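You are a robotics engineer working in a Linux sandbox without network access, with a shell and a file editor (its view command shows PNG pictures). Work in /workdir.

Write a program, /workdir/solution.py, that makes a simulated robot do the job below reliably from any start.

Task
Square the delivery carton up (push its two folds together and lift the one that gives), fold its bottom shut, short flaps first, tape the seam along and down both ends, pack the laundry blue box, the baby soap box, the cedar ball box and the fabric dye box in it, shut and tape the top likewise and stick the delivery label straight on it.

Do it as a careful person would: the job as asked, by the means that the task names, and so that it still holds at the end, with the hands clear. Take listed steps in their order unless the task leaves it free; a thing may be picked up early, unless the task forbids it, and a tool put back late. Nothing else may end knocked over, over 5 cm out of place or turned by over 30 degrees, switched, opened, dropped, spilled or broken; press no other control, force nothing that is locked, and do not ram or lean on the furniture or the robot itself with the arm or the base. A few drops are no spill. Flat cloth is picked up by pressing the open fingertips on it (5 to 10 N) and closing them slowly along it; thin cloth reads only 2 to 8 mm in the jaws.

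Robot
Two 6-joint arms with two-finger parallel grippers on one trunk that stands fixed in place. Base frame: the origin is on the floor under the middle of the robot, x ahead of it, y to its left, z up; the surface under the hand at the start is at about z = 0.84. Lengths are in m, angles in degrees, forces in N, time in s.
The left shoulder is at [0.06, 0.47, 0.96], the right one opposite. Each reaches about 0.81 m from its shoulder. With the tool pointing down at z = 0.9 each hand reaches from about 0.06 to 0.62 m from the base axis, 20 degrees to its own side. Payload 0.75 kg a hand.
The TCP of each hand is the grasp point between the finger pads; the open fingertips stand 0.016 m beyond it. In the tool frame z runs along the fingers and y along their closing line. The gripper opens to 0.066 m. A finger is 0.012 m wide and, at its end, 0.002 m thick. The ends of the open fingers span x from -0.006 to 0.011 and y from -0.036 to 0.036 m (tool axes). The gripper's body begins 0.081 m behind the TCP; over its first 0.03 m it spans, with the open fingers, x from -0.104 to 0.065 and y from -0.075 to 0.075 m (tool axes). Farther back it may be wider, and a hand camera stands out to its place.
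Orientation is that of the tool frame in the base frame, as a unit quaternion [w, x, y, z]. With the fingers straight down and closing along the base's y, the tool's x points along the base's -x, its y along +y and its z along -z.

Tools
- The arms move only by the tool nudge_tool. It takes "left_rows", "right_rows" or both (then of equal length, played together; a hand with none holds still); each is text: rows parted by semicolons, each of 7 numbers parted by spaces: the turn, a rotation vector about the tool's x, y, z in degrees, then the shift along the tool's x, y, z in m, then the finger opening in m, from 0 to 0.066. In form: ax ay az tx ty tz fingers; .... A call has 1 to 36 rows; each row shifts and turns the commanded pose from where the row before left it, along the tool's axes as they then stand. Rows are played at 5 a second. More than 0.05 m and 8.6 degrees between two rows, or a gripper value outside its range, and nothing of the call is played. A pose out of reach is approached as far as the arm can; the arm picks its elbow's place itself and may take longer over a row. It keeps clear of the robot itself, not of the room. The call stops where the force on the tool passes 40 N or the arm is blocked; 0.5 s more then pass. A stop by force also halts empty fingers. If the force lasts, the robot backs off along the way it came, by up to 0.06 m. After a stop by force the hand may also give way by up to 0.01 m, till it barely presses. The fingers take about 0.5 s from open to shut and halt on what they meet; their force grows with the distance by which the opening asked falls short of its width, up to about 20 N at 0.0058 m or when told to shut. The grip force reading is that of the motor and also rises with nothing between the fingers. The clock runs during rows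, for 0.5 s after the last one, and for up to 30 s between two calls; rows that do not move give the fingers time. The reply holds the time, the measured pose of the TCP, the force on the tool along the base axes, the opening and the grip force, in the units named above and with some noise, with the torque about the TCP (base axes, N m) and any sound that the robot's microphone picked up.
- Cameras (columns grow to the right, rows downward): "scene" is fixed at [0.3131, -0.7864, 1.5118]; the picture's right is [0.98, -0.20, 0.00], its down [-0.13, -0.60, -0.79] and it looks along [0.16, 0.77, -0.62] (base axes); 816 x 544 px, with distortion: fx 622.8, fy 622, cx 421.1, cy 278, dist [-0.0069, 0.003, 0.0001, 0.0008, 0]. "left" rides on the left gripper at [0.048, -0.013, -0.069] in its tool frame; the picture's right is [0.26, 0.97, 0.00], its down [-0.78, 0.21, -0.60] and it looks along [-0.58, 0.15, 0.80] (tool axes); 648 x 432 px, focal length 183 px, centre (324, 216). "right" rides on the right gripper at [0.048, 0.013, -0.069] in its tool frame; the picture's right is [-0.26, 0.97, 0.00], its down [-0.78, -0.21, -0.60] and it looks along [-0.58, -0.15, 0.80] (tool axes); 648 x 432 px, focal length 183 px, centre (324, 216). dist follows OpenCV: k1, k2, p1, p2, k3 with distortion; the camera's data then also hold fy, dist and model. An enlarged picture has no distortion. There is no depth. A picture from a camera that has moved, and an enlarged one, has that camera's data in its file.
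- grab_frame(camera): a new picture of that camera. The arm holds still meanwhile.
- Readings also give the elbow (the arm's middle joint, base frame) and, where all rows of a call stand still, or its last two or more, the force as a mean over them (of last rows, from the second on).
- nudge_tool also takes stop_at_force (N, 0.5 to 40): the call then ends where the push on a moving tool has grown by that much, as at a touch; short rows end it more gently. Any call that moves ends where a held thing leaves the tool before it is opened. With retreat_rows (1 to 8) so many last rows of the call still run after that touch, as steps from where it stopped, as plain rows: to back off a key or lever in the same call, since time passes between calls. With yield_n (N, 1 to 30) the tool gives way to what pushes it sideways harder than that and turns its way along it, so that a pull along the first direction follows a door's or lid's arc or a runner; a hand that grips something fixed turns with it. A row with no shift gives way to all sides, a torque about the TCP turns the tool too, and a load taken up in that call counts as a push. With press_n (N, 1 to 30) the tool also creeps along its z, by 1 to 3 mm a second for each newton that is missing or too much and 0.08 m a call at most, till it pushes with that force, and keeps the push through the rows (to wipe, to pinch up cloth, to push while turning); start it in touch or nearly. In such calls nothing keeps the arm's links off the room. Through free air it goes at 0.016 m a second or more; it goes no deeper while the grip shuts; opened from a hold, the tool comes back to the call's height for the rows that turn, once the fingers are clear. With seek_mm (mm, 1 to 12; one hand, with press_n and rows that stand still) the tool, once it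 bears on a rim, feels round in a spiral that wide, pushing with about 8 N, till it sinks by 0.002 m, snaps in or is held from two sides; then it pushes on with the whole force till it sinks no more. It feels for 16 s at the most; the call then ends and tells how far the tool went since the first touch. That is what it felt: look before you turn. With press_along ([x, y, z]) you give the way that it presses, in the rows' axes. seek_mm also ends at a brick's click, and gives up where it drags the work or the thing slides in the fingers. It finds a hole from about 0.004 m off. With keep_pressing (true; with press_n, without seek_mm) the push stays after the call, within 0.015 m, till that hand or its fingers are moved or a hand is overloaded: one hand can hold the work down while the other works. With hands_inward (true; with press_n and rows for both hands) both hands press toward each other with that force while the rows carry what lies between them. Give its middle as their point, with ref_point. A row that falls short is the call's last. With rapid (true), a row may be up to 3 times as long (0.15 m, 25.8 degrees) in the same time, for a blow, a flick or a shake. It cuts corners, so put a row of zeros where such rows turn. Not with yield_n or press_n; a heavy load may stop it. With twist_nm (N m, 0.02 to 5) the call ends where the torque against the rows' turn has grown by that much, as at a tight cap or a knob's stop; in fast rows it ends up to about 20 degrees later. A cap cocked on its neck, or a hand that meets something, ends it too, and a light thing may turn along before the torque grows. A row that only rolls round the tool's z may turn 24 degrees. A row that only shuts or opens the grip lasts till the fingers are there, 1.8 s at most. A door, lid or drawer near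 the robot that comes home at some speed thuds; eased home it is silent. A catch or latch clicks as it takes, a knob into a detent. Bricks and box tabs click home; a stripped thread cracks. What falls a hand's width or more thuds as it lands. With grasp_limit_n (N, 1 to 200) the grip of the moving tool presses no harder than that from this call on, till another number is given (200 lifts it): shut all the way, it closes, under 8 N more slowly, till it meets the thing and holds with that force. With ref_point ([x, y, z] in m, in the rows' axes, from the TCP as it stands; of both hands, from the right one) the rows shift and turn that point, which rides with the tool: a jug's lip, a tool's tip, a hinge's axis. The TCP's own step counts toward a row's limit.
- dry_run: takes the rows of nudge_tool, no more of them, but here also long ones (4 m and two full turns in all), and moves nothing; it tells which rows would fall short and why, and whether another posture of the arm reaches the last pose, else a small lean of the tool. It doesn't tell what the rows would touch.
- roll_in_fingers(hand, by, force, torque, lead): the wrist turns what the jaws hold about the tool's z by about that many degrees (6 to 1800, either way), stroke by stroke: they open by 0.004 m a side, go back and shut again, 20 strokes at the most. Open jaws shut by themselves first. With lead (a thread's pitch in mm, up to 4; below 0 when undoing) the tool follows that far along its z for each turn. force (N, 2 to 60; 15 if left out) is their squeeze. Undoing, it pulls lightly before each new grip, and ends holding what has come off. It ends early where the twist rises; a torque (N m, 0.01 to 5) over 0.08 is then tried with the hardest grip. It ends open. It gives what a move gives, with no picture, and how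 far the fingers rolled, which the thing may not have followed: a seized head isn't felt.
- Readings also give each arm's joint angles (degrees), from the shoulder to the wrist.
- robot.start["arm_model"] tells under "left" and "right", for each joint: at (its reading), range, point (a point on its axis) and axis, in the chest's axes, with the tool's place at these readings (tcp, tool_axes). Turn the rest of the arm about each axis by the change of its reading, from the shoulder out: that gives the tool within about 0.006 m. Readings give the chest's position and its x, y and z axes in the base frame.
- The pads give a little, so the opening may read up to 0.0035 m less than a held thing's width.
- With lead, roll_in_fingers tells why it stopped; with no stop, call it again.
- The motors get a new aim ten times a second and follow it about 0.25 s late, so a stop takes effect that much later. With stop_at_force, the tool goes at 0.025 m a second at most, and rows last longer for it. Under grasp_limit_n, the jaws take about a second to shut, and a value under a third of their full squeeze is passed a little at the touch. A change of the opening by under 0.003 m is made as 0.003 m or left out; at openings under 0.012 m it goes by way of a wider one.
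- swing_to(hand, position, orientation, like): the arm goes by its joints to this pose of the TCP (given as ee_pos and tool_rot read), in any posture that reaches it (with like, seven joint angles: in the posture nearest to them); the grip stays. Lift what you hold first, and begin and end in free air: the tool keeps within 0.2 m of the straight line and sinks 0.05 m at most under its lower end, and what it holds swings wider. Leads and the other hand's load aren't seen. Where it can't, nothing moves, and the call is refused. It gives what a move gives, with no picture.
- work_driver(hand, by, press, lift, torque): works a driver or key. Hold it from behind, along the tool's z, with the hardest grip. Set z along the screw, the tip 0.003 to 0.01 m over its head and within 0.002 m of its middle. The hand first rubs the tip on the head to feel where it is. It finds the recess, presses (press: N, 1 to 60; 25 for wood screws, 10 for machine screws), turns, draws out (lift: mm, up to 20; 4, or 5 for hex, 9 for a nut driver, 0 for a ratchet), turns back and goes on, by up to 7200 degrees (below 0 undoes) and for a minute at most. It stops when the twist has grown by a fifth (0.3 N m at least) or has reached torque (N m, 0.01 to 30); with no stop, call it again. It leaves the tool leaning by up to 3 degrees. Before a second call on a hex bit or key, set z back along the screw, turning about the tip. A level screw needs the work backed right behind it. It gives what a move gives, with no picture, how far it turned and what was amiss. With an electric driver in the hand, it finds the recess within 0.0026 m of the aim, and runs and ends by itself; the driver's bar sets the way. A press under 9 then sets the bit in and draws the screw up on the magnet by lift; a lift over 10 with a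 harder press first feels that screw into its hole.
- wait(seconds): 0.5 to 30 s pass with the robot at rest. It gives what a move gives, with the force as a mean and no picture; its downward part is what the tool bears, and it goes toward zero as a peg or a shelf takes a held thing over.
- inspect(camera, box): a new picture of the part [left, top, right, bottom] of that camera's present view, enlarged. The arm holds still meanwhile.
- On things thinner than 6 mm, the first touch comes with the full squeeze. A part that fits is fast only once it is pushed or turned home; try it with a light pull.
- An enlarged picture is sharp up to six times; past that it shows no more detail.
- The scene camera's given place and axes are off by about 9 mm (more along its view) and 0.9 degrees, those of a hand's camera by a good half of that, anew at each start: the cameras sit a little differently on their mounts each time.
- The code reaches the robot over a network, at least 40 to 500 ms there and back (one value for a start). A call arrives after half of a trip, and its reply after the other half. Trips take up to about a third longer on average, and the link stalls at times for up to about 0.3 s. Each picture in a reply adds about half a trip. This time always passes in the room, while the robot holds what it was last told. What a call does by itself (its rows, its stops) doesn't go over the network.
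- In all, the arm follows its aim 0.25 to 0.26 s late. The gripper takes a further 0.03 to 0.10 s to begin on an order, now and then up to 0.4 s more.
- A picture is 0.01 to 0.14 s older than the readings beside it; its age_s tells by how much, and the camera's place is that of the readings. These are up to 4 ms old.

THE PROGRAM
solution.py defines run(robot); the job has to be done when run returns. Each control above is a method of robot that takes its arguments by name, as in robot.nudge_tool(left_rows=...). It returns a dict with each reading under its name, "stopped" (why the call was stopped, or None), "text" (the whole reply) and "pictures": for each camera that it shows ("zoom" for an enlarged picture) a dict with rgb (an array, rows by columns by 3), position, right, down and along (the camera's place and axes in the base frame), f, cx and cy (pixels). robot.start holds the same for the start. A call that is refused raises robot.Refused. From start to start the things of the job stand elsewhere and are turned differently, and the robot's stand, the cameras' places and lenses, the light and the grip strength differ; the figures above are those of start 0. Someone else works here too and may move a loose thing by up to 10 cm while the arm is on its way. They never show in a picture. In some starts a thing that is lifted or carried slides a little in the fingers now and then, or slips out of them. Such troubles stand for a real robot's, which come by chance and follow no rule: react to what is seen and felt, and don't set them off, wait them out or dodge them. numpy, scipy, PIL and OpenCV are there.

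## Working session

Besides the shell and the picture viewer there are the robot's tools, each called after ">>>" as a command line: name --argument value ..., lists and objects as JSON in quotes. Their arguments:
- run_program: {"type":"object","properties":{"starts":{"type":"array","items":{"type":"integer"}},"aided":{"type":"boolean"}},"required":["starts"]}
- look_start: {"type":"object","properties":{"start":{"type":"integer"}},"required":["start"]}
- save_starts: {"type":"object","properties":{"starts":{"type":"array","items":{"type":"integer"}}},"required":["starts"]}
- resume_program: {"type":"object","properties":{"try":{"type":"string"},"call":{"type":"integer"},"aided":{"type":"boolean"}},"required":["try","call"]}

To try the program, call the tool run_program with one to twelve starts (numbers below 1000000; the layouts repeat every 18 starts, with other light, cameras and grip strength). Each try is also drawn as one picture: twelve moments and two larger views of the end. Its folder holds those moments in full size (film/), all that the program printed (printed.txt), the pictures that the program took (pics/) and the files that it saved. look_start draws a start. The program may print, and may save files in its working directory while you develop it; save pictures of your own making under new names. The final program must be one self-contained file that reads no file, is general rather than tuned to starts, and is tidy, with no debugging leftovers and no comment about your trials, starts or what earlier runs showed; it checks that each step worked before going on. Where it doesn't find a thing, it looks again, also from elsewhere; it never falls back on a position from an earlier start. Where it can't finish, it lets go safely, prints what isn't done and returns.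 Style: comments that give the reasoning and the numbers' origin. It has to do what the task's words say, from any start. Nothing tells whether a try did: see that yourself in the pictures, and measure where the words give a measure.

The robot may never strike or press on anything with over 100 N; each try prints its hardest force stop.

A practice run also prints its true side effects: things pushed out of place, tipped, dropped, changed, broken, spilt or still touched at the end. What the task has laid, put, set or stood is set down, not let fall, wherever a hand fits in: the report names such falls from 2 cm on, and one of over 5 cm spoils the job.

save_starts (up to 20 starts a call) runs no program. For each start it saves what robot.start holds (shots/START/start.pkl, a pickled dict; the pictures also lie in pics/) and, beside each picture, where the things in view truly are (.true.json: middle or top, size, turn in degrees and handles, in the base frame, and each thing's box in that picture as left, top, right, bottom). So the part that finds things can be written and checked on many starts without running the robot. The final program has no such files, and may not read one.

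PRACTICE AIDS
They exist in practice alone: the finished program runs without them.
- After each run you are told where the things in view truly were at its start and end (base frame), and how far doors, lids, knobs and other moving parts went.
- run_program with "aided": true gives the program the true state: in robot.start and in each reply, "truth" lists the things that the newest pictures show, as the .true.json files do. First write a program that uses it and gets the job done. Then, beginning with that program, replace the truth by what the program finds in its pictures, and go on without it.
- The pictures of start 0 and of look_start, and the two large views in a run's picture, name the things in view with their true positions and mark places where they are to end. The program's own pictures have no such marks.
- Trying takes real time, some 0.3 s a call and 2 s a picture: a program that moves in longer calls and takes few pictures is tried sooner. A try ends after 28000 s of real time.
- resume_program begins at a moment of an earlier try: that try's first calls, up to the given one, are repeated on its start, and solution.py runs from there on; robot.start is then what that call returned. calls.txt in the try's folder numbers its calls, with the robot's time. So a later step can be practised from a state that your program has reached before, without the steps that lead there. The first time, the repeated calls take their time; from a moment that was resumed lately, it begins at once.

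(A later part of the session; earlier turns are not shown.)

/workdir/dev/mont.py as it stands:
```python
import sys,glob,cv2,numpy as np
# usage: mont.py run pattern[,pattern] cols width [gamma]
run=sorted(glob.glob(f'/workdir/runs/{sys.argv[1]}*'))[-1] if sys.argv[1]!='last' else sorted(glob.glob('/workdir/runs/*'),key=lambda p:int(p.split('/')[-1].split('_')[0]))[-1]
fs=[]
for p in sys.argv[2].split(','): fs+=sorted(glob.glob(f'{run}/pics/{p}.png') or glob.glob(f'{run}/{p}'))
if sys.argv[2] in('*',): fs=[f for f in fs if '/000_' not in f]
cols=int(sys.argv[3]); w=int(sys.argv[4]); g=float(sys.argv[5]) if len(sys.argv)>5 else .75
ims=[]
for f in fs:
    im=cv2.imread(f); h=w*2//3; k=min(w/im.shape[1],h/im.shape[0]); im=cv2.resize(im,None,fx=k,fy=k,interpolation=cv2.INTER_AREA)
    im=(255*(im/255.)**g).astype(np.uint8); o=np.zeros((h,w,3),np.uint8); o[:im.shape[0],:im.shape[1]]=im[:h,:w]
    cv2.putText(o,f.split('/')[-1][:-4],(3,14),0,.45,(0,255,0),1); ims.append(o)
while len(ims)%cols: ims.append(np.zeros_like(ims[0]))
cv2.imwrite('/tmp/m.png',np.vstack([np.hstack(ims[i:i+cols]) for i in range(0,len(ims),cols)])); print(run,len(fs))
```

>>> run_program --starts '[4013,4018]' --aided true

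```text
start 4013: the program ran to its end; ended at 974 s after 622 calls; force stops 0; side effects: none; picture: runs/151_start4013/film.png
truly, at the start (base frame, m): delivery carton middle [0.445, -0.115, 0.842], turned -90.0 degrees; laundry blue box middle [0.435, 0.2, 0.869], turned -90.0 degrees; delivery carton inside top [0.4, -0.115, 0.918], turned -90.0 degrees; baby soap box middle [0.435, 0.09, 0.868], turned -90.0 degrees; cedar ball box middle [0.35, 0.2, 0.87], turned -90.0 degrees; fabric dye box middle [0.35, 0.09, 0.867], turned -90.0 degrees; delivery label middle [0.56, 0.145, 0.926], turned -90.0 degrees; delivery carton front bottom flap middle [0.356, -0.115, 0.842], turned to 0.0 degrees (shut 90.0, open 0.0); delivery carton back bottom flap middle [0.356, -0.265, 0.851], turned to 0.0 degrees (shut 90.0, open 0.0); delivery carton left bottom flap middle [0.36, -0.08, 0.848], turned to 0.0 degrees (shut 90.0, open 0.0); delivery carton back wall middle [0.445, -0.265, 0.851], turned to 178.0 degrees (shut 90.0, open 0.0); delivery carton left wall middle [0.445, -0.08, 0.848], turned to 2.0 degrees (shut 90.0, open 0.0); delivery carton front top flap middle [0.534, -0.115, 0.842], turned to 0.0 degrees (shut 90.0, open 0.0); delivery carton left top flap middle [0.53, -0.08, 0.848], turned to 0.0 degrees (shut 90.0, open 0.0); delivery carton back top flap middle [0.534, -0.265, 0.851], turned to 0.0 degrees (shut 90.0, open 0.0); red tape gun middle [0.475, -0.49, 0.88], turned -2.0 degrees
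truly, at the end (base frame, m): delivery carton middle [0.295, -0.159, 0.892], turned 132.0 degrees; laundry blue box middle [0.348, -0.048, 0.865], turned -53.0 degrees; baby soap box middle [0.41, -0.116, 0.864], turned 135.0 degrees; cedar ball box middle [0.29, -0.095, 0.866], turned -45.0 degrees; fabric dye box middle [0.352, -0.165, 0.863], turned 130.0 degrees; delivery label middle [0.56, 0.145, 0.926], turned -90.0 degrees; delivery carton right top flap middle [0.274, -0.022, 0.977], turned to 0.9 degrees (shut 90.0, open 0.0); delivery carton front top flap middle [0.277, -0.175, 0.972], turned to -39.8 degrees (shut 90.0, open 0.0); delivery carton back top flap middle [0.42, -0.036, 0.975], turned to -34.2 degrees (shut 90.0, open 0.0); delivery carton left top flap middle [0.424, -0.186, 0.977], turned to 1.4 degrees (shut 90.0, open 0.0); delivery carton right wall middle [0.274, -0.022, 0.892], turned to 87.4 degrees (shut 90.0, open 0.0); delivery carton back wall middle [0.404, -0.05, 0.892], turned to 92.6 degrees (shut 90.0, open 0.0); delivery carton right bottom flap middle [0.301, -0.049, 0.846], turned to 89.8 degrees (shut 90.0, open 0.0); delivery carton left wall middle [0.425, -0.187, 0.892], turned to 87.4 degrees (shut 90.0, open 0.0); delivery carton left bottom flap middle [0.398, -0.16, 0.846], turned to 89.8 degrees (shut 90.0, open 0.0); delivery carton back bottom flap middle [0.376, -0.076, 0.842], turned to 90.0 degrees (shut 90.0, open 0.0)
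truly, parts that move: delivery carton front bottom flap turns from 90 (shut) to 0 (open) degrees: 0 at the start, -0.1 to 90.3 on the way, 90.2 at the end; delivery carton back bottom flap turns from 90 (shut) to 0 (open) degrees: 0 at the start, 0 to 90.4 on the way, 90 at the end; delivery carton left bottom flap turns from 90 (shut) to 0 (open) degrees: 0 at the start, 0 to 155.4 on the way, 89.8 at the end; delivery carton back wall turns from 90 (shut) to 0 (open) degrees: 178 at the start, 47.7 to 178 on the way, 92.6 at the end; delivery carton left wall turns from 90 (shut) to 0 (open) degrees: 2 at the start, 2 to 132.3 on the way, 87.4 at the end; delivery carton front top flap turns from 90 (shut) to 0 (open) degrees: 0 at the start, -69.8 to 1.5 on the way, -39.8 at the end; delivery carton left top flap turns from 90 (shut) to 0 (open) degrees: 0 at the start, 0 to 1.4 on the way, 1.4 at the end; delivery carton back top flap turns from 90 (shut) to 0 (open) degrees: 0 at the start, -61.6 to 4.4 on the way, -34.2 at the end

start 4018: the program crashed; ended at 304 s after 198 calls; force stops 0; side effects: none; picture: runs/151_start4018/film.png
truly, at the start (base frame, m): delivery carton middle [0.545, -0.165, 0.842], turned -90.0 degrees; laundry blue box middle [0.535, 0.15, 0.869], turned -90.0 degrees; delivery carton inside top [0.5, -0.165, 0.918], turned -90.0 degrees; baby soap box middle [0.535, 0.04, 0.868], turned -90.0 degrees; cedar ball box middle [0.45, 0.15, 0.87], turned -90.0 degrees; fabric dye box middle [0.45, 0.04, 0.867], turned -90.0 degrees; delivery label middle [0.66, 0.095, 0.926], turned -90.0 degrees; delivery carton back bottom flap middle [0.456, -0.315, 0.851], turned to 0.0 degrees (shut 90.0, open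 0.0); delivery carton front bottom flap middle [0.456, -0.165, 0.842], turned to 0.0 degrees (shut 90.0, open 0.0); delivery carton left bottom flap middle [0.46, -0.13, 0.848], turned to 0.0 degrees (shut 90.0, open 0.0); delivery carton back wall middle [0.545, -0.315, 0.851], turned to 178.0 degrees (shut 90.0, open 0.0); delivery carton left wall middle [0.545, -0.13, 0.848], turned to 2.0 degrees (shut 90.0, open 0.0); delivery carton back top flap middle [0.634, -0.315, 0.851], turned to 0.0 degrees (shut 90.0, open 0.0); delivery carton front top flap middle [0.634, -0.165, 0.842], turned to 0.0 degrees (shut 90.0, open 0.0); delivery carton left top flap middle [0.63, -0.13, 0.848], turned to 0.0 degrees (shut 90.0, open 0.0); red tape gun middle [0.565, -0.543, 0.88], turned 1.0 degrees
truly, at the end (base frame, m): delivery carton middle [0.504, -0.139, 0.966], turned 117.0 degrees; laundry blue box middle [0.535, 0.15, 0.869], turned -90.0 degrees; delivery carton inside top [0.436, -0.174, 1.011], turned 117.0 degrees; baby soap box middle [0.535, 0.04, 0.868], turned -90.0 degrees; cedar ball box middle [0.45, 0.15, 0.87], turned -90.0 degrees; fabric dye box middle [0.45, 0.04, 0.867], turned -90.0 degrees; delivery label middle [0.66, 0.095, 0.926], turned -90.0 degrees; delivery carton back bottom flap middle [0.364, -0.203, 1.055], turned to 0.0 degrees (shut 90.0, open 0.0); delivery carton front bottom flap middle [0.504, -0.139, 1.055], turned to 0.1 degrees (shut 90.0, open 0.0); delivery carton right bottom flap middle [0.399, -0.106, 1.012], turned to 91.9 degrees (shut 90.0, open 0.0); delivery carton back wall middle [0.364, -0.203, 0.966], turned to 92.6 degrees (shut 90.0, open 0.0); delivery carton right wall middle [0.383, -0.071, 0.966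], turned to 87.4 degrees (shut 90.0, open 0.0); delivery carton left bottom flap middle [0.469, -0.236, 1.013], turned to 89.7 degrees (shut 90.0, open 0.0); delivery carton back top flap middle [0.365, -0.203, 0.878], turned to 1.0 degrees (shut 90.0, open 0.0); delivery carton front top flap middle [0.504, -0.139, 0.878], turned to 0.5 degrees (shut 90.0, open 0.0); delivery carton right top flap middle [0.384, -0.072, 0.882], turned to 1.3 degrees (shut 90.0, open 0.0)
truly, parts that move: delivery carton back bottom flap turns from 90 (shut) to 0 (open) degrees: 0 at the start, 0 to 0 on the way, 0 at the end; delivery carton front bottom flap turns from 90 (shut) to 0 (open) degrees: 0 at the start, -0.1 to 0.1 on the way, 0.1 at the end; delivery carton left bottom flap turns from 90 (shut) to 0 (open) degrees: 0 at the start, 0 to 148.9 on the way, 89.7 at the end; delivery carton back wall turns from 90 (shut) to 0 (open) degrees: 178 at the start, 47.4 to 178 on the way, 92.6 at the end; delivery carton left wall turns from 90 (shut) to 0 (open) degrees: 2 at the start, 2 to 132.6 on the way, 87.4 at the end; delivery carton back top flap turns from 90 (shut) to 0 (open) degrees: 0 at the start, -0.6 to 1 on the way, 1 at the end; delivery carton front top flap turns from 90 (shut) to 0 (open) degrees: 0 at the start, 0 to 1.3 on the way, 0.5 at the end; delivery carton left top flap turns from 90 (shut) to 0 (open) degrees: 0 at the start, 0 to 0 on the way, -0 at the end
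```

```bash
cd /workdir; cut -c1-150 runs/151_start4018/log.txt; echo; sed -n '1,3p;/== pack1/,$p' runs/151_start4013/log.txt | grep -v "see carton" | cut -c1-130; python3 dev/mont.py 150_start4013 485_left,490_left,513_left,515_left,518_left,523_left 3 540
```

```text
== survey call 1 t=0 made 0
calibrated [0.545 -0.165 -0.371] [0.97 0.98 1. 1. 0.99 0.97 1. 0.99 0.98 0.92 1. 1. 1. 1. 0.99 1. 1. 1. 0.93]
gauge [0 0 0] -0.4 [[-1.2, 0.5, -0.3, 3.0, -0.9, 1.1], [-0.2, 0.0, -0.0, 0.2, 0.7, 1.9]]
[58] see gun 0.84 err [3.9 2.1 0. ] yaw 0.4
[58] see laundry 0.88 err [-1. 0. -0.1] yaw -0.1
[58] see baby 0.94 err [-0. -1.3 -0.1] yaw 0.0
[58] see cedar 1.00 err [-0.2 -0.1 -0.1] yaw -0.1
[58] see fabric 0.94 err [-0. -1. -0.2] yaw 0.2
[58] see feeder 0.49 err [-2.2 0.1 0.4] yaw 2.2
[58] see label 0.94 err [-1.7 -0.8 -0.1] yaw 0.1
[58] see board 0.86 err [3.4 1.6 -0.1] yaw -0.4
[58] see board 0.78 err [1.7 -2.1 0. ] yaw 0.1
== open call 58 t=63 made 57
[64] see carton 0.93 [544 -240 846] s 90 sh 2 [0 0 0 0] err [0.3 0. 0.1] -0.1 0.0 [0 0 0 0]
[87] see carton 0.95 [549 -167 919] s 88 sh 88 [0 0 0 0] err [-0.3 0.2 0.3] 0.1 -0.1 [0 0 0 0]
== square call 87 t=101 made 86
[93] see carton 0.94 [550 -167 919] s 88 sh 88 [0 0 0 0] err [0.1 0.3 0.8] 0.1 0.2 [0 0 0 0]
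[108] see carton 0.80 [433 -169 967] s 117 sh 91 [-1 0 1 -1] err [0. 0.2 0.3] -0.3 0.2 [-1 0 1 -1]
== short call 108 t=127 made 107
[116] see carton 0.74 [432 -170 966] s 117 sh 90 [0 2 2 -1] err [-0.9 -0.5 0.1] -0.6 -0.9 [0 2 2 -1]
[125] see carton 0.75 [431 -169 966] s 118 sh 92 [0 68 -1 65] err [0.2 0.4 0.1] -0.0 0.0 [-1 1 -1 -1]
== crease call 125 t=153 made 124
[143] see carton 0.83 [435 -171 967] s 117 sh 93 [0 89 0 89] err [1. -0.3 0.5] 0.2 0.2 [0 0 0 -3]
== long call 143 t=186 made 142
[151] see carton 0.71 [439 -184 966] s 117 sh 104 [0 91 -1 90] err [4.9 -13.5 -0.1] -0.1 11.0 [0 1 -1 -2]
! fold the long bottom flaps: the carton has been moved
 at call 151 carton_stays:279 < fold_long_flaps:95 < attempt:82
[159] see carton 0.78 [435 -171 967] s 117 sh 93 [0 92 -2 90] err [1.4 -0.1 0.4] -0.0 0.4 [0 2 -2 -2]
! fold the long bottom flaps: not yet
[167] see carton 0.70 [439 -185 966] s 117 sh 104 [0 90 -1 90] err [4.9 -14. -0.1] -0.0 11.3 [0 0 -1 -2]
! fold the long bottom flaps: the carton has been moved
 at call 167 carton_stays:279 < fold_long_flaps:95 < attempt:82
[175] see carton 0.78 [435 -171 967] s 117 sh 93 [0 91 -2 90] err [1. -0. 0.4] -0.0 0.3 [0 1 -2 -2]
! fold the long bottom flaps: not yet
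[183] see carton 0.72 [439 -185 966] s 117 sh 104 [0 90 -1 90] err [4.9 -14.3 -0.1] -0.0 11.5 [0 0 -1 -2]
! fold the long bottom flaps: the carton has been moved
 at call 183 carton_stays:279 < fold_long_flaps:95 < attempt:82
[191] see carton 0.77 [435 -171 967] s 117 sh 93 [0 91 -2 90] err [1.2 0. 0.4] -0.0 0.4 [0 1 -2 -2]
! fold the long bottom flaps: not yet
[199] see carton 0.70 [438 -183 966] s 117 sh 103 [0 89 -1 89] err [4.7 -12.8 -0.2] -0.1 10.4 [0 -1 -1 -3]
! fold the long bottom flaps: the carton has been moved
 at call 199 carton_stays:279 < fold_long_flaps:95 < attempt:82
Traceback (most recent call last):

 File "/workdir/src/z_job.py", line 82, in attempt
 act()
 ~~~^^

 File "/workdir/src/m_close.py", line 95, in fold_long_flaps
 self.carton_stays()
 ~~~~~~~~~~~~~~~~~^^

 File "/workdir/src/h_look.py", line 279, in carton_stays
 raise Trouble('the carton has been moved')

a_geom.Trouble: the carton has been moved


During handling of the above exception, another exception occurred:


Traceback (most recent call last):

 File "<frozen runpy>", line 203, in _run_module_as_main

 File "<frozen runpy>", line 88, in _run_code


 File "solution.py", line 3, in run
 def run(robot): go(robot,'survey','pack4',src='', patience=3)
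 ~~^^^^^^^^^^^^^^^^^^^^^^^^^^^^^^^^^^^^^^^^^^^

 File "/workdir/dev/job.py", line 83, in go
 try: j.survey() if name=='survey' else j.clear_away() if name=='end' else j.achieve(*j.steps()[STEPS.index(name)-1])
 ~~~~~~~~~^^^^^^^^^^^^^^^^^^^^^^^^^^^^^^^^^

 File "/workdir/src/z_job.py", line 72, in achieve
 self.attempt(goal, act)
 ~~~~~~~~~~~~^^^^^^^^^^^

 File "/workdir/src/z_job.py", line 85, in attempt
 self.troubled()
 ~~~~~~~~~~~~~^^

 File "/workdir/dev/job.py", line 24, in troubled
 if s.troubles>s.patience: raise SystemError('enough')
 ^^^^^^^^^^^^^^^^^^^^^^^^^^^

SystemError: enough


== survey call 1 t=0 made 0
calibrated [0.442 -0.118 -0.395] [0.99 1. 0.95 1. 0.97 0.94 1. 1. 0.85 0.97 0.98 1. 0.92 0.98 1. 1. 0.98 1. 1. ]
gauge [-3 -3 0] -0.4 [[0.5, 0.1, -0.1, -2.5, 0.2, 2.4], [-1.1, -0.2, 0.0, 2.0, 2.4, -0.6]]
== pack1 call 365 t=476 made 362
[389] see laundry 1.00 err [0. -1.3 -0.1] yaw 0.1
[394] see laundry 0.96 err [0. -1.2 -0.1] yaw -0.2
[403] see laundry held 0.81 err [-0.9 0.6 -0.3] yaw -0.1 tilt 2
[413] see laundry held 0.76 err [-2.5 2.2 -0.7] yaw -1.0 tilt 18
packed laundry blue box 0.5527210884353742
== pack2 call 429 t=539 made 426
[451] see baby 1.00 err [-0.2 -0.8 -0.1] yaw 0.0
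[456] see baby 1.00 err [-0.1 -0.8 -0.1] yaw -0.0
[465] see baby held 0.84 err [-1.4 -0. 0.3] yaw -0.1 tilt 10
[469] see baby held 0.82 err [-0.4 -1.3 -0.2] yaw 0.0 tilt 10
[477] see baby held 0.72 err [-0.8 1.8 -0.6] yaw -0.2 tilt 10
[488] see baby held 0.78 err [0.5 -0.7 -0. ] yaw 0.3 tilt 17
packed baby soap box 0.828804347826087
== pack3 call 503 t=610 made 500
[524] see cedar 1.00 err [0.3 -1. -0.2] yaw 0.4
[528] see cedar 1.00 err [-0.1 -1.3 -0.3] yaw 0.4
[537] see cedar held 0.93 err [-0.9 0.3 -0.3] yaw -0.3 tilt 10
[547] see cedar held 0.69 err [-0.8 -1.4 -1. ] yaw -1.1 tilt 18
packed cedar ball box 0.7985257985257986
== pack4 call 560 t=668 made 557
[583] see fabric 1.00 err [-0.1 -1.4 -0.2] yaw 0.1
[588] see fabric 1.00 err [-0.2 -1.8 -0.2] yaw 0.1
[598] see fabric held 0.91 err [-0.3 0.1 0.1] yaw 0.1 tilt 10
[609] see fabric held 0.96 err [0.6 -0.3 -0.5] yaw 0.3 tilt 18
packed fabric dye box 0.7481060606060607
== finished call 623 made 620
/workdir/runs/150_start4013 6
```

View /tmp/m.png

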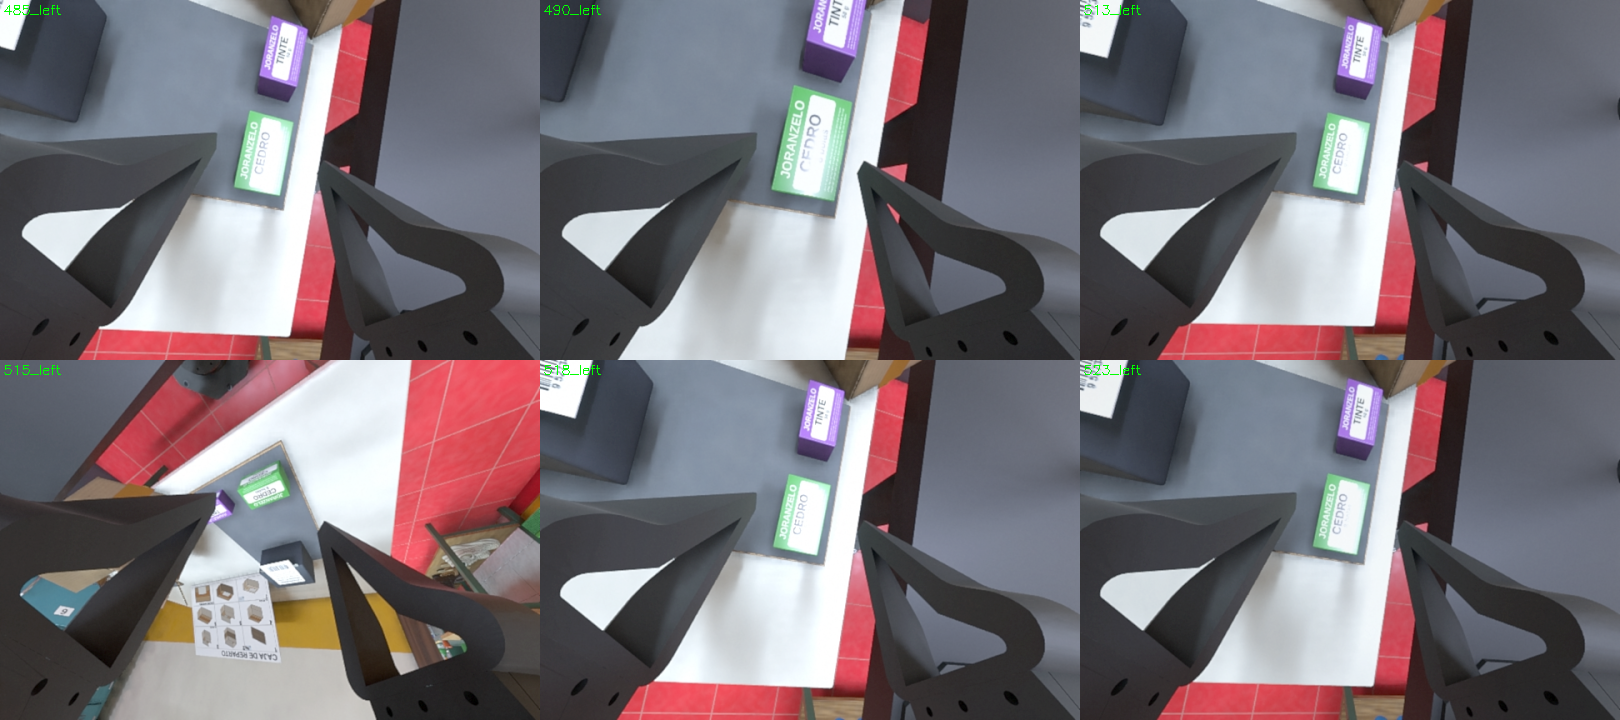

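```bash
cd /workdir; ls; wc -l src/*; grep -n "def stays" -A45 src/h_look.py; grep -n "def carton_stays" -A50 src/h_look.py
```

```text
dev
pics
runs
shots
solution.py
src
start0
      9 src/HEAD.txt
      0 src/__pycache__
    176 src/a_geom.py
    364 src/b_arm.py
    124 src/c_things.py
     80 src/d_ways.py
    224 src/e_see.py
     96 src/f_calibrate.py
    322 src/h_look.py
    108 src/l_square.py
    164 src/m_close.py
    368 src/n_tape.py
     93 src/o_turn.py
    315 src/p_pack.py
     78 src/q_label.py
    165 src/z_job.py
   2686 total
171:    def stays(self, thing, arm, within=0.004, enough=0.62):
172-        """From where the hand is now, just before it takes a thing: is that still where it was seen?"""
173-        before = thing.pose
174-        return self.search(thing, [self.shot(arm.name)], before, 0.01, (0,), enough) and np.abs(
175-            thing.pose(thing.shape) - before(thing.shape)).max() < within
176-
177-    def shots(self, *cameras):
178-        return [self.shot(camera) for camera in cameras]
179-
180-    def see_held(self, thing, views):
181-        """Measure how a thing sits in the jaws. It may have slid down between them, or swung about their line."""
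182-        hand = thing.holder.pose
183-        spread = IN_JAWS * (1 if thing is self.gun else vec(1, 1, 1, 3, 1, 3))  # a box is held at the fingertips only
184-        down = unit((hand.R.T @ -Z) * (1, 0, 1))
185-        pose, agreement = thing.in_hand, 0
186-        for slide, swing in itertools.product((0, 0.015, 0.03), (0, 18, -18, 36, -36, 54, -54)):
187-            guess = (thing.in_hand + down * slide).turned(swing * Y, thing.pinch)
188-            found, score = self.fit_thing(thing, views, guess, spread, hand)
189-            if score > agreement + 0.08:
190-                pose, agreement = found, score
191-            if agreement > 0.65:
192-                break
193-        self.seen(thing, views, hand * pose, agreement)
194-        if agreement > 0.5:
195-            thing.in_hand = pose
196-            self.held[thing.holder.name] = pose(edge_points(thing.parts, 0.03))
197-        return agreement > 0.5
198-
199-    def fit_carton(self, views, guess, spread=LYING_STILL):
200-        taped = guess.flaps[BOTTOM].max() > 45
201-        place = place_of(guess) if guess.lies else guess.pose
202-
203-        def model(values):
204-            pose = nudged(values[:6], place.p) * place
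205-            return lying(pose, values[6]) if guess.lies else Carton(pose, values[6], [guess.flaps[BOTTOM], values[7:]])
206-
207-        prior = np.r_[np.zeros(6), guess.shear, guess.flaps[TOP]]
208-        spread = np.r_[spread, 0.3 if taped or guess.shear < 5 else 8, [10] * 4]
209-        values, agreement = fit(views, lambda values: model(values).blocks(), prior, spread, guess.colours,
210-                                self.things(self.carton, True), (20, 10, 5, 3))
211-        return model(values), agreement
212-
213-    def find_carton(self, views, guesses, enough):
214-        """The carton that agrees best with the views, from guesses of which the likeliest comes first.
215-
216-        If none agrees well enough where it is guessed, each is also tried up to 0.12 m and 30 degrees from there."""
273:    def carton_stays(self):
274-        """From where the hands are now, just before they touch the carton: is it still where it was seen?"""
275-        carton, agreement = self.find_carton(self.shots('left', 'right', 'scene'), [self.carton], 0.55)
276-        # From so near, with the hands in the way, a corner may seem up to 10 mm off.
277-        if agreement > 0.55 and np.abs(carton.blocks()[::3] - self.carton.blocks()[::3]).max() > 0.015:
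278-            self.carton = carton
279-            raise Trouble('the carton has been moved')
280-
281-    def track_carton(self):
282-        """While the left hand holds the carton's lid down: follow how it has slid or tipped. Returns the views."""
283-        views = self.shots('left', 'scene')
284-        carton, agreement = self.fit_carton(views, self.carton, HELD_DOWN)
285-        self.seen_carton(views, carton, agreement)
286-        if agreement < 0.4:
287-            raise Trouble('the carton is no longer under the left hand')
288-        if agreement > 0.6:
289-            self.carton.pose = carton.pose
290-        self.steer = np.zeros(3)  # what the roller has been steered by so far is now in the carton's pose
291-        return views
292-
293-    def carry(self, arm, thing, mass, pinch=TIP):
294-        """Note that the hand now holds the thing, at that z of the tool. The jaws have squared and centred it."""
295-        seat = arm.pose.inv() * thing.pose
296-        seat = seat.turned(np.degrees(np.cross(seat.R[:, 1], Y)) * np.sign(seat.R[1, 1]), pinch * Z)
297-        thing.holder, thing.in_hand, thing.pinch = arm, seat - Y * seat(thing.handle)[1], pinch * Z
298-        arm.load = (mass, thing.in_hand.p, arm.opening)
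299-        self.held[arm.name] = thing.in_hand(edge_points(thing.parts, 0.03))
300-
301-    def let_go(self, thing):
302-        arm = thing.holder
303-        thing.pose, thing.holder = arm.pose * thing.in_hand, None
304-        arm.load, self.held[arm.name] = None, ()
305-
306-    def set_down(self, thing, place, opening, like=None):
307-        """Lay a held thing on the table, as it has been seen to sit in the jaws."""
308-        rig, arm = self.rig, thing.holder
309-        low = place * thing.in_hand.inv()
310-        self.travel(arm, low + 0.09 * Z, like=like)
311-        rig.move({arm: low + 0.025 * Z}, speed=0.08)
312-        rig.settle(arm)
313-        rig.move({arm: low}, speed=0.03)
314-        self.let_go(thing)
315-        thing.pose = place
316-        rig.move({arm: [opening, low + 0.11 * Z]}, speed=0.08)
317-
318-    def seen_carton(self, views, carton, agreement):
319-        pass
320-
321-    def seen(self, thing, views, pose, agreement):
322-        passwc: src/__pycache__: Is a directory
```

```bash
cd /workdir; grep -n "stays(" src/*.py; grep -n "class Moved\|Moved" src/*.py; cat src/z_job.py
```

```text
src/h_look.py:171:    def stays(self, thing, arm, within=0.004, enough=0.62):
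src/h_look.py:273:    def carton_stays(self):
src/l_square.py:37:        self.carton_stays()
src/l_square.py:75:        self.carton_stays()
src/m_close.py:32:        self.carton_stays()
src/m_close.py:95:        self.carton_stays()
src/m_close.py:126:        self.carton_stays()
src/n_tape.py:58:            if self.stays(self.gun, self.right, 0.006, 0.4):  # the red handle hardly shows against a red floor
src/n_tape.py:168:        self.carton_stays()
src/o_turn.py:79:        self.carton_stays()
src/p_pack.py:65:        self.carton_stays()
src/p_pack.py:183:        if not self.stays(box, left):
src/p_pack.py:188:        there = self.stays(box, left, 0.006)
src/p_pack.py:272:        self.carton_stays()
src/q_label.py:64:        self.carton_stays()
from q_label import *
# ---------------------------------------------------------------- the job


class Job(Looking, Squaring, Closing, Taping, Turning, Packing, Labelling):
    def __init__(self, robot):
        self.robot, self.rig = robot, Rig(robot)
        self.left, self.right = self.rig.arms
        self.held = {'left': (), 'right': ()}
        self.carton = self.gun_home = None
        self.strips, self.in_one_piece = 0, False  # how often the present seam has been taped, and how the last time
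        self.lane, self.steer = LANES[0], np.zeros(3)
        self.gun = Thing('tape gun', ['red', 'tape'], (0.306, 0.125, 0.058), GUN_BLOCKS, GUN_SHAPE, HANDLE)
        self.boxes = [Thing(name, [colour], size) for name, colour, size in GOODS]
        self.label, self.feeder = Thing('label', ['white'], LABEL), Thing('label feeder', ['dark'], FEEDER)
        self.boards = [board_named('tape gun board', 0.16), board_named('goods board', 0.22)]
        # Till the table has been surveyed, the hands keep 0.1 m above it, and clear of its far side.
        self.room = np.array([PLATFORM, span((0.2, 1.1), (-0.9, 0.9), (0.7, TABLE + 0.1)),
                              span((0.68, 1.1), (-0.9, 0.9), (0.7, 1.3))])

    def work_place(self, upright):
        """Where both hands reach the standing carton best, between the two boards (from a search over the moves)."""
        right, left = self.boards[0].blocks()[..., 1].max(), self.boards[1].blocks()[..., 1].min()
        if upright:
            x = self.table_edge + 0.065
            y = min(max(-0.12 - 0.5 * (x - 0.335), right + 0.2), left - 0.145)
            return Pose((x, y, TABLE + LID), rot_z(np.interp(x, (0.335, 0.435), (134, 130))))
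        # On its open flaps it tips easily, so it goes as far onto the table as the left hand can follow.
        x = max(0.375, min(self.table_edge + 0.095, 0.415), self.table_edge + 0.06)
        y = min(max(-0.155, right + 0.155), left - 0.15)
        return Pose((x, y, TABLE + HINGE[0] + FLAP), rot_z(np.interp(x, (0.39, 0.43), (121, 118))))

    def steps(self):
        """Per step: what it is, how it is done, how to tell that it is done, and whether the carton stands upright
        for it (None as long as it is too limp to be slid back to its place)."""
        def bent(least, *walls):
            return lambda: self.carton.flaps[TOP, list(walls)].min() > least

        def packing(box, end, side):
            return f'pack the {box.name}', lambda: self.pack(box, end, side), lambda: not box.pose, True

        return [
            ('open the flat carton', self.square_up, lambda: self.carton.shear >= OPENED, None),
            ('square the carton up', self.square_up, lambda: not self.carton.lies, None),
            ('fold the short bottom flaps', self.fold_short_flaps, bent(55, LEFT, RIGHT), None),
            ('crease the short bottom flaps', self.crease_short_flaps, bent(CREASED, LEFT, RIGHT), None),
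            ('fold the long bottom flaps', self.fold_long_flaps, bent(45, FAR, NEAR), False),
            ('tape the bottom', lambda: self.tape(self.boards[0].pose.p[1] - 0.16), self.is_taped, False),
            ('turn the carton over', lambda: self.turn_over(self.work_place(True)), self.is_turned, False),
            ('spread the long top flaps', self.spread_long_flaps, self.is_spread, True),
            *map(packing, self.boxes, (1, -1, 1, -1), (-1, -1, 1, 1)),
            ('fold the short top flaps', self.fold_short_flaps, bent(55, LEFT, RIGHT), True),
            ('fold the long top flaps', self.fold_long_flaps_over_goods, bent(42, FAR, NEAR), True),
            ('tape the top', lambda: self.tape(self.gun_home.p[1]), self.is_taped, True),
            ('put the tape gun back', self.put_gun_back, self.is_gun_back, None),
            ('stick the label on', self.put_label, self.is_labelled, True),
        ]

    def square_up(self):
        if self.carton.shear < OPENED:
            self.open_tube()
        else:
            self.stand_tube(self.work_place(False))

    def achieve(self, goal, act, reached, upright):
        for _ in range(6):
            if upright is not None and not any(arm.load for arm in self.rig.arms):
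                place = self.work_place(upright)
                off = place.inv() * self.carton.pose
                if norm(off.p[:2]) > 0.015 or abs(heading(off.R[:, 0])) > 5:
                    self.attempt('slide the carton back', lambda: self.shift_carton(place))
            self.attempt(goal, act)
            if reached():
                return
            print(f'! {goal}: not yet')
        raise Trouble(f'six tries to {goal} failed')

    def attempt(self, goal, act):
        """Do something once, get clear if it goes wrong, and see what has become of the carton."""
        before = self.carton.copy()
        try:
            act()
        except (Trouble, self.robot.Refused) as trouble:
            print(f'! {goal}: {trouble}')
            self.troubled()
            self.recover()
        if not self.carton.lies:
            self.carton.come_to_rest()
        if before.lies:
            self.see_carton(before, lying(place_of(before), 2))
        elif before.flaps[BOTTOM, NEAR] == self.carton.flaps[BOTTOM, NEAR]:
            self.see_carton(before)
        else:
            self.see_carton()  # its outline does not tell which end is up

    def recover(self):
        """Draw the hands back, look for what has slipped out of them, and lay the gun down for a fresh grip."""
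        for _ in range(5):
            try:
                fallen = [thing for thing in (self.gun, *self.boxes) if thing.holder and thing.holder.has_lost_load()]
                for thing in fallen:
                    self.let_go(thing)
                if self.gun.holder:
                    self.draw_back(self.right)  # the left hand holds the carton against the tape's pull till then
                self.draw_back(*[arm for arm in self.rig.arms if arm is not self.gun.holder])
                for thing in fallen:
                    self.find_gun() if thing is self.gun else self.account_for(thing)
                if self.gun.holder:
                    self.show_gun()
                    self.lay_gun(self.gun.pose.p[1])
                return
            except (Trouble, self.robot.Refused) as trouble:
                print(f'! get clear: {trouble}')
                self.troubled()
        raise Trouble('the hands cannot get clear')

    def draw_back(self, *arms):
        """Hands that push against each other give way together, or one would shove the carton off the table."""
        empty, ways = [arm for arm in arms if not len(self.held[arm.name])], {}
        for arm in empty:
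            arm.load = None
        if empty:  # jaws that were told to shut may have halted on a box
            self.rig.move({arm: (arm.pose, max(arm.grip or min(arm.opening + PLAY, OPEN), 0.03)) for arm in empty})
        for arm, back in itertools.product(arms, (0, 0.02, 0.05)):
            up = 0.13 if self.gun.holder is arm else 0.06  # far enough for the tape to tear off
            way = [arm.pose.ahead(-back / 2) + 0.01 * Z, arm.pose.ahead(-back) + up * Z]
            if any(np.abs(course[0] - arm.q).max() < 90 for course in arm.courses([arm.pose] + way, 1.0)):
                ways[arm] = way
        if ways:
            self.rig.move(ways, speed=0.04 if self.gun.holder else 0.08)

    def clear_away(self):
        """Put down what the hands still hold, and fold both arms up."""
        try:
            for box in self.boxes:
                if box.holder is self.left:
                    self.set_down(box, box.pose, OPEN)
                elif box.holder:
                    self.stow(box, 0, 1)
            if self.gun_home and not self.is_gun_back():
                self.put_gun_back()
        except (Trouble, self.robot.Refused) as trouble:
            print(f'Not everything is back in its place, because {trouble}.')
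            self.recover()
        for arm in self.rig.arms:
            self.rest(arm)

    def troubled(self):
        pass


def run(robot):
    job = Job(robot)
    steps = job.steps()
    try:
        job.survey()
        while steps:
            job.achieve(*steps[0])
            del steps[0]
    except Exception as trouble:  # whatever has gone wrong, the hands still have to let go
        print(f'Stopped, because {trouble}. Not done: {", ".join(step[0] for step in steps)}.')
    try:
        job.clear_away()
    except Exception as trouble:
        print(f'The arms are not folded up, because {trouble}.')
```

```bash
cd /workdir; sed -n 1,170p src/h_look.py; sed -n 213,272p src/h_look.py
```

```text
from f_calibrate import *
# ---------------------------------------------------------------- looking

PLATFORM = span((-0.3, 0.2), (-0.7, 0.7), (0.7, 0.833))  # what the arms stand on
WORK_AREA = vec(0.47, -0.1, TABLE)  # the middle of what both hands reach; the search for the carton starts here
CAMERA = vec(0.048, 0, -0.069)  # where a hand's camera rides, but for 13 mm to the side
IN_JAWS = vec(8, 1.5, 8, 1.5, 8, 1.5)  # how a held thing may sit off, in tool axes: the jaws fix it along their line
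HELD_DOWN = vec(8, 8, 3, 2, 2, 2)  # how the carton may slide and tip under the hands
LYING_STILL = vec(15, 15, 0.5, 0.1, 0.1, 8)  # how far a thing on the table may be from its guess: mm and degrees


class Looking:
    def blocks(self, without=None):
        """Everything that stands in the room, as far as it is known."""
        return np.concatenate([self.room, self.things(without)])

    def things(self, without=None, carried=False):
        known = [thing for thing in (self.carton, self.gun, self.label, self.feeder, *self.boards, *self.boxes)
                 if thing and thing.pose and thing is not without and (carried or not thing.holder)]
        return np.concatenate([np.zeros((0, 8, 3))] + [thing.blocks() for thing in known])

    def travel(self, arm, pose, grip=None, like=None):
        if grip is not None and grip != arm.grip:
            self.rig.move({arm: float(grip)})
        for tries_left in (2, 1, 0):
            try:
                return travel(self.rig, arm, pose, self.blocks(), like, self.held[arm.name])
            except Stopped:
                if not tries_left:
                    raise

    def rest(self, arm):
        """Fold the arm up at its own side, out of the other one's way and of the scene camera's view."""
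        q = vec(15 * arm.side, -25, 110, 0, 70, 0)
        self.travel(arm, arm.forward(q), None if arm.load else OPEN, q)

    def shot(self, camera):
        return View(self.rig.take(self.robot.grab_frame(camera=camera))['pictures'][camera], self.rig, camera)

    def watch(self, arm, point, distance, swerve=0, dip=45):
        """Take a picture of a point from about that far, from the arm's own side or `swerve` degrees round."""
        other = self.rig.arms[arm is self.left]
        blocks = np.concatenate([self.blocks(), other.solid(other.q)])
        toward = heading(point - arm.shoulder) + swerve
        for more, steeper, round_ in itertools.product((0, 0.05, 0.1, 0.18), (0, -12, 12, -24), (0, -20, 20)):
            # The free part of the picture is centred 14 degrees off the fingers' direction.
            eye = Pose(point, aim(toward + round_, dip + steeper)).ahead(-distance - more)
            pose = eye * Pose(R=rot_y(14)) * Pose(-CAMERA)
            q = arm.posture(pose, vec(0, 0, 90, 0, 0, 0))
            if (q is not None and arm.stretch(pose) < REACH and abs(q[4]) > 10
                    and gap_to(arm, q, blocks, self.held[arm.name]) > 0.035):
                if norm(pose.p - arm.pose.p) > 0.015 or np.abs(q - arm.q).max() > 6 or arm.grip < OPEN:
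                    self.travel(arm, pose, None if arm.load else OPEN, q)
                break
        return self.shot(arm.name)

    def find_flat_carton(self):
        """Find the flat carton, and calibrate the arms and the cameras on it."""
        rig = self.rig
        for swerve in (0, 25, -25):
            views = [self.watch(arm, WORK_AREA, 0.42, swerve * arm.side, 50) for arm in rig.arms] + [self.shot('scene')]
            start = vec(WORK_AREA[0], WORK_AREA[1] + WIDE / 2, 0)
            motion = sweep_for(views, flat_blocks(start), ['tan'], 0.24, range(-24, 25, 8), step=0.012)[0]
            found = motion * on_table(start)
            place = vec(*found.p[:2], heading(found.R[:, 0]))
            self.carton = lying(found, 2)
            views = []
            for arm, other in (rig.arms, rig.arms[::-1]):
                self.rest(other)
                if arm is self.left:
                    self.rest(arm)
                    views.append(self.shot('scene'))
                for q in calibration_postures(arm, self.carton.pose.p, self.blocks()):
                    self.travel(arm, arm.forward(q), like=q)
                    views.append(self.shot(arm.name))
            place, agreement = calibrate(rig, views, place)
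            rig.take({})
            for arm in rig.arms:
                arm.q_goal, arm.goal = arm.q, arm.pose
            self.carton = lying(on_table(place), 2)
            print('calibrated', place, np.round(agreement, 2))
            if min(np.sort(agreement[1:10])[2], np.sort(agreement[10:])[2]) > 0.75:
                return views
        raise Trouble('the flat carton was not found')

    def fit_thing(self, thing, views, guess, spread=LYING_STILL, frame=Pose()):
        """The pose near a guess, both in the axes of `frame`, that agrees best with the views, and how well it does."""
        def pose(values):
            return nudged(values, guess.p) * guess

        values, agreement = fit(views, lambda values: (frame * pose(values))(thing.shape), np.zeros(6), spread,
                                thing.colours, self.things(thing, True), step=min(0.008, thing.size[1] / 10))
        return pose(values), agreement

    def support(self, point):
        """The height of the table, or of the board, under a point."""
        over = [board for board in self.boards if board.pose
                and (np.abs(board.pose.inv()(point)[:2]) < board.size[:2] / 2).all()]
        return TABLE + BOARD * bool(over)

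    def search(self, thing, views, guess, reach, turns, enough=0.6):
        """Look for a thing up to `reach` from a guess on the table, and note its pose. Returns its agreement, or 0."""
        pose, agreement = self.fit_thing(thing, views, guess)
        if agreement < enough + 0.2:
            for motion in sweep_for(views, guess(thing.shape), thing.colours, reach, turns, self.things(thing, True),
                                    min(0.008, thing.size[1] / 8))[:5]:
                pose, agreement = max((pose, agreement), self.fit_thing(thing, views, motion * guess),
                                      key=lambda pair: pair[1])
                if agreement > enough + 0.25:
                    break
        self.seen(thing, views, pose, agreement)
        if agreement > enough:
            thing.pose = pose
        return agreement * (agreement > enough)

    def survey(self):
        """Find everything on the table."""
        views = self.find_flat_carton()
        flat = self.carton.blocks()
        (near, right, _), (far, left, _) = flat.min((0, 1)), flat.max((0, 1))
        top = span((0, 1), (-1.5, 1.5), (-0.001, 0))[None]
        (self.table_edge, self.table_slant), _ = fit(
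            [view for view in views if view.pose.p[0] > near], lambda values: on_table((values[0], 0, values[1]))(top),
            vec(near - 0.04, 0), vec(0.05, 1), ['white'], flat, (70, 25, 8, 4), step=0.02)
        corners = (self.table_edge, right - 0.35), (far + 0.1, left + 0.35)
        if not any(self.find_things(views, corners, swerve) for swerve in (0, 30, -30)):
            raise Trouble('not all the things of the job were found')
        table = on_table((self.table_edge, 0, self.table_slant))(span((0, 0.8), (-0.9, 0.9), (-0.14, 0)))
        # The instruction sheet leans away behind the carton; the hands keep out of that wedge.
        sheet = Pose((far + 0.09, (left + right) / 2, TABLE), rot_y(30))(span((0, 0.2), (-0.25, 0.2), (0, 0.35)))
        self.room = np.array([PLATFORM, table, sheet])

    def find_things(self, views, corners, swerve):
        """Look closely where the views show the gun's and the goods' colours. Tells whether all things are found."""
        def find(thing, pictures, guess, reach, turns, enough=0.6):
            return thing.pose or self.search(thing, pictures, guess, reach, turns, enough)

        roll = spot(views, ['tape'], *corners, TABLE + 0.05, 0.1)
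        goods = np.mean([spot(views, box.colours, *corners, TABLE + 0.035, 0.04) for box in self.boxes], 0)
        of_gun = [self.watch(self.right, roll - 0.07 * X, 0.3, swerve + more, dip) for more, dip in ((0, 75), (45, 60))]
        self.rest(self.right)
        of_goods = [self.watch(self.left, goods + 0.02 * X, 0.3, swerve + more, dip)
                    for more, dip in ((30, 55), (-15, 70))]
        views += of_gun + of_goods
        scene, level = views[:1], TABLE + BOARD
        gun = Pose(vec(*(roll - ROLL)[:2], level + self.gun.size[2] / 2))
        found = [find(self.gun, of_gun, gun, 0.04, range(-40, 41, 10))]
        for box in self.boxes:
            guess = Pose(spot(of_goods, box.colours, *corners, level + box.size[2] / 2, 0.04))
            found.append(find(box, of_goods + scene, guess, 0.045, range(0, 180, 15)))
        # The label feeder stands behind the goods, and the label lies on it, 26 mm nearer than its middle.
        guess = Pose(spot(views, ['dark'], goods[:2] - (0, 0.15), goods[:2] + (0.3, 0.15), level + FEEDER[2] / 2, 0.1))
        found.append(find(self.feeder, of_goods + scene, guess, 0.05, range(-20, 21, 10), 0.35))
        guess = (self.feeder.pose or guess) * Pose((-0.026, 0, FEEDER[2] / 2))
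        found.append(find(self.label, of_goods + scene, guess, 0.04, range(-10, 11, 5), 0.5))
        if self.label.pose:  # its outline is much clearer than the feeder's
            self.feeder.pose = self.label.pose * Pose((0.026, 0, -FEEDER[2] / 2))
        for board, middle, pair in zip(self.boards, (gun.p, goods + 0.09 * X), (of_gun, of_goods)):
            found.append(find(board, pair + scene, Pose(vec(*middle[:2], level)), 0.06, range(-20, 21, 5), 0.4))
        return all(found)

    def see(self, thing, arm, distance=0.24, dip=65):
        """Find a thing that lies on the table anew; someone may have moved it by 0.1 m. Looks from three sides."""
        views, middle = [], thing.pose(thing.shape).mean((0, 1))
        for swerve, reach, enough in ((0, 0.02, 0.6), (35, 0.12, 0.6), (-35, 0.12, 0.45)):
            views.append(self.watch(arm, middle, distance + abs(swerve) / 400, swerve, dip))
            if self.search(thing, views[-2:], thing.pose, reach, range(-45, 46, 15), enough):
                return
        raise Trouble(f'the {thing.name} was not found')

    def find_carton(self, views, guesses, enough):
        """The carton that agrees best with the views, from guesses of which the likeliest comes first.

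        If none agrees well enough where it is guessed, each is also tried up to 0.12 m and 30 degrees from there."""
        carton, agreement = guesses[0], 0
        for moved in (False, True):
            for guess in guesses if agreement < enough else ():
                motions = (sweep_for(views, guess.blocks(), guess.colours, 0.12, range(-30, 31, 10))[:2] if moved
                           else [Pose()])
                for motion in motions:
                    found, score = self.fit_carton(views, Carton(motion * guess.pose, guess.shear, guess.flaps))
                    if score > agreement + 0.04:
                        carton, agreement = found, score
        carton, agreement = self.fit_carton(views, carton)
        # Of two flaps that were pushed together, one may have stayed behind.
        differ = np.abs(guesses[-1].flaps - carton.flaps) > 20
        for wall in np.flatnonzero(differ[TOP] & ~differ[BOTTOM].any()):
            mixed = carton.copy()
            mixed.flaps[TOP, wall] = guesses[-1].flaps[TOP, wall]
            found, score = self.fit_carton(views, mixed)
            if score > agreement and self.evidence(views, found) > self.evidence(views, carton) + 20:
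                carton, agreement = found, score
        self.seen_carton(views, carton, agreement)
        return carton, agreement

    def evidence(self, views, carton):
        """How many more points of the outline lie on an edge than not. Unlike in their share, hiding earns nothing."""
        others = self.things(self.carton, True)
        outlines = [Outline(view, carton.blocks(), others).match(carton.colours, 3) for view in views]
        return sum(2 * (np.abs(outline.misses(outline.points)) < 1.5).sum() - len(outline.at) for outline in outlines)

    def short_flap_angle(self, views, wall):
        """A folded short flap is not on the carton's outline, but its edge shows bright against the dark inside."""
        carton, angles = self.carton, np.arange(56, 112)
        edge = [[(x, FLAP + beyond, 0) for x in np.linspace(-0.06, 0.06, 13)] for beyond in (-0.003, 0.003)]
        points = np.array([carton.flap(wall, angle)(edge) for angle in angles])
        contrast, in_the_way = 0, np.delete(carton.blocks(), (3 * RIGHT + 2, 3 * LEFT + 2), 0)
        for view in views:
            seen = view.sees(points.reshape(-1, 3), in_the_way).reshape(points.shape[:-1]).all(1)
            bright = np.log(view.sample(view.pixels(points)).mean(-1) + 20)
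            contrast = contrast + (seen * np.clip(bright[:, 0] - bright[:, 1], -0.6, 0.6)).sum(1)
        return angles[gaussian_filter1d(contrast, 1.5).argmax()] if contrast.max() > 4 else carton.flaps[TOP, wall]

    def see_carton(self, *others):
        """Draw both hands back, and find the carton's place and its folds from them. `others` is how else it may be."""
        newest = []
        for swerve in (0, 25, -25):
            middle, older = self.carton.blocks().mean((0, 1)), newest
            newest = [self.watch(arm, middle, 0.36, swerve, 45) for arm in self.rig.arms if not arm.load]
            newest.append(self.shot('scene'))
            views = older[:-1] + newest  # no older ones, which might show it before someone moved it
            carton, agreement = self.find_carton(views, [self.carton, *others], 0.72)
            if agreement > 0.6:
                self.carton = carton
                for wall in (RIGHT, LEFT):
                    if carton.flaps[TOP, wall] > 72 and carton.flaps[TOP, [FAR, NEAR]].max() < 25:
                        carton.flaps[TOP, wall] = self.short_flap_angle(views, wall)
                return
        raise Trouble('the carton was not found as it should be')
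```

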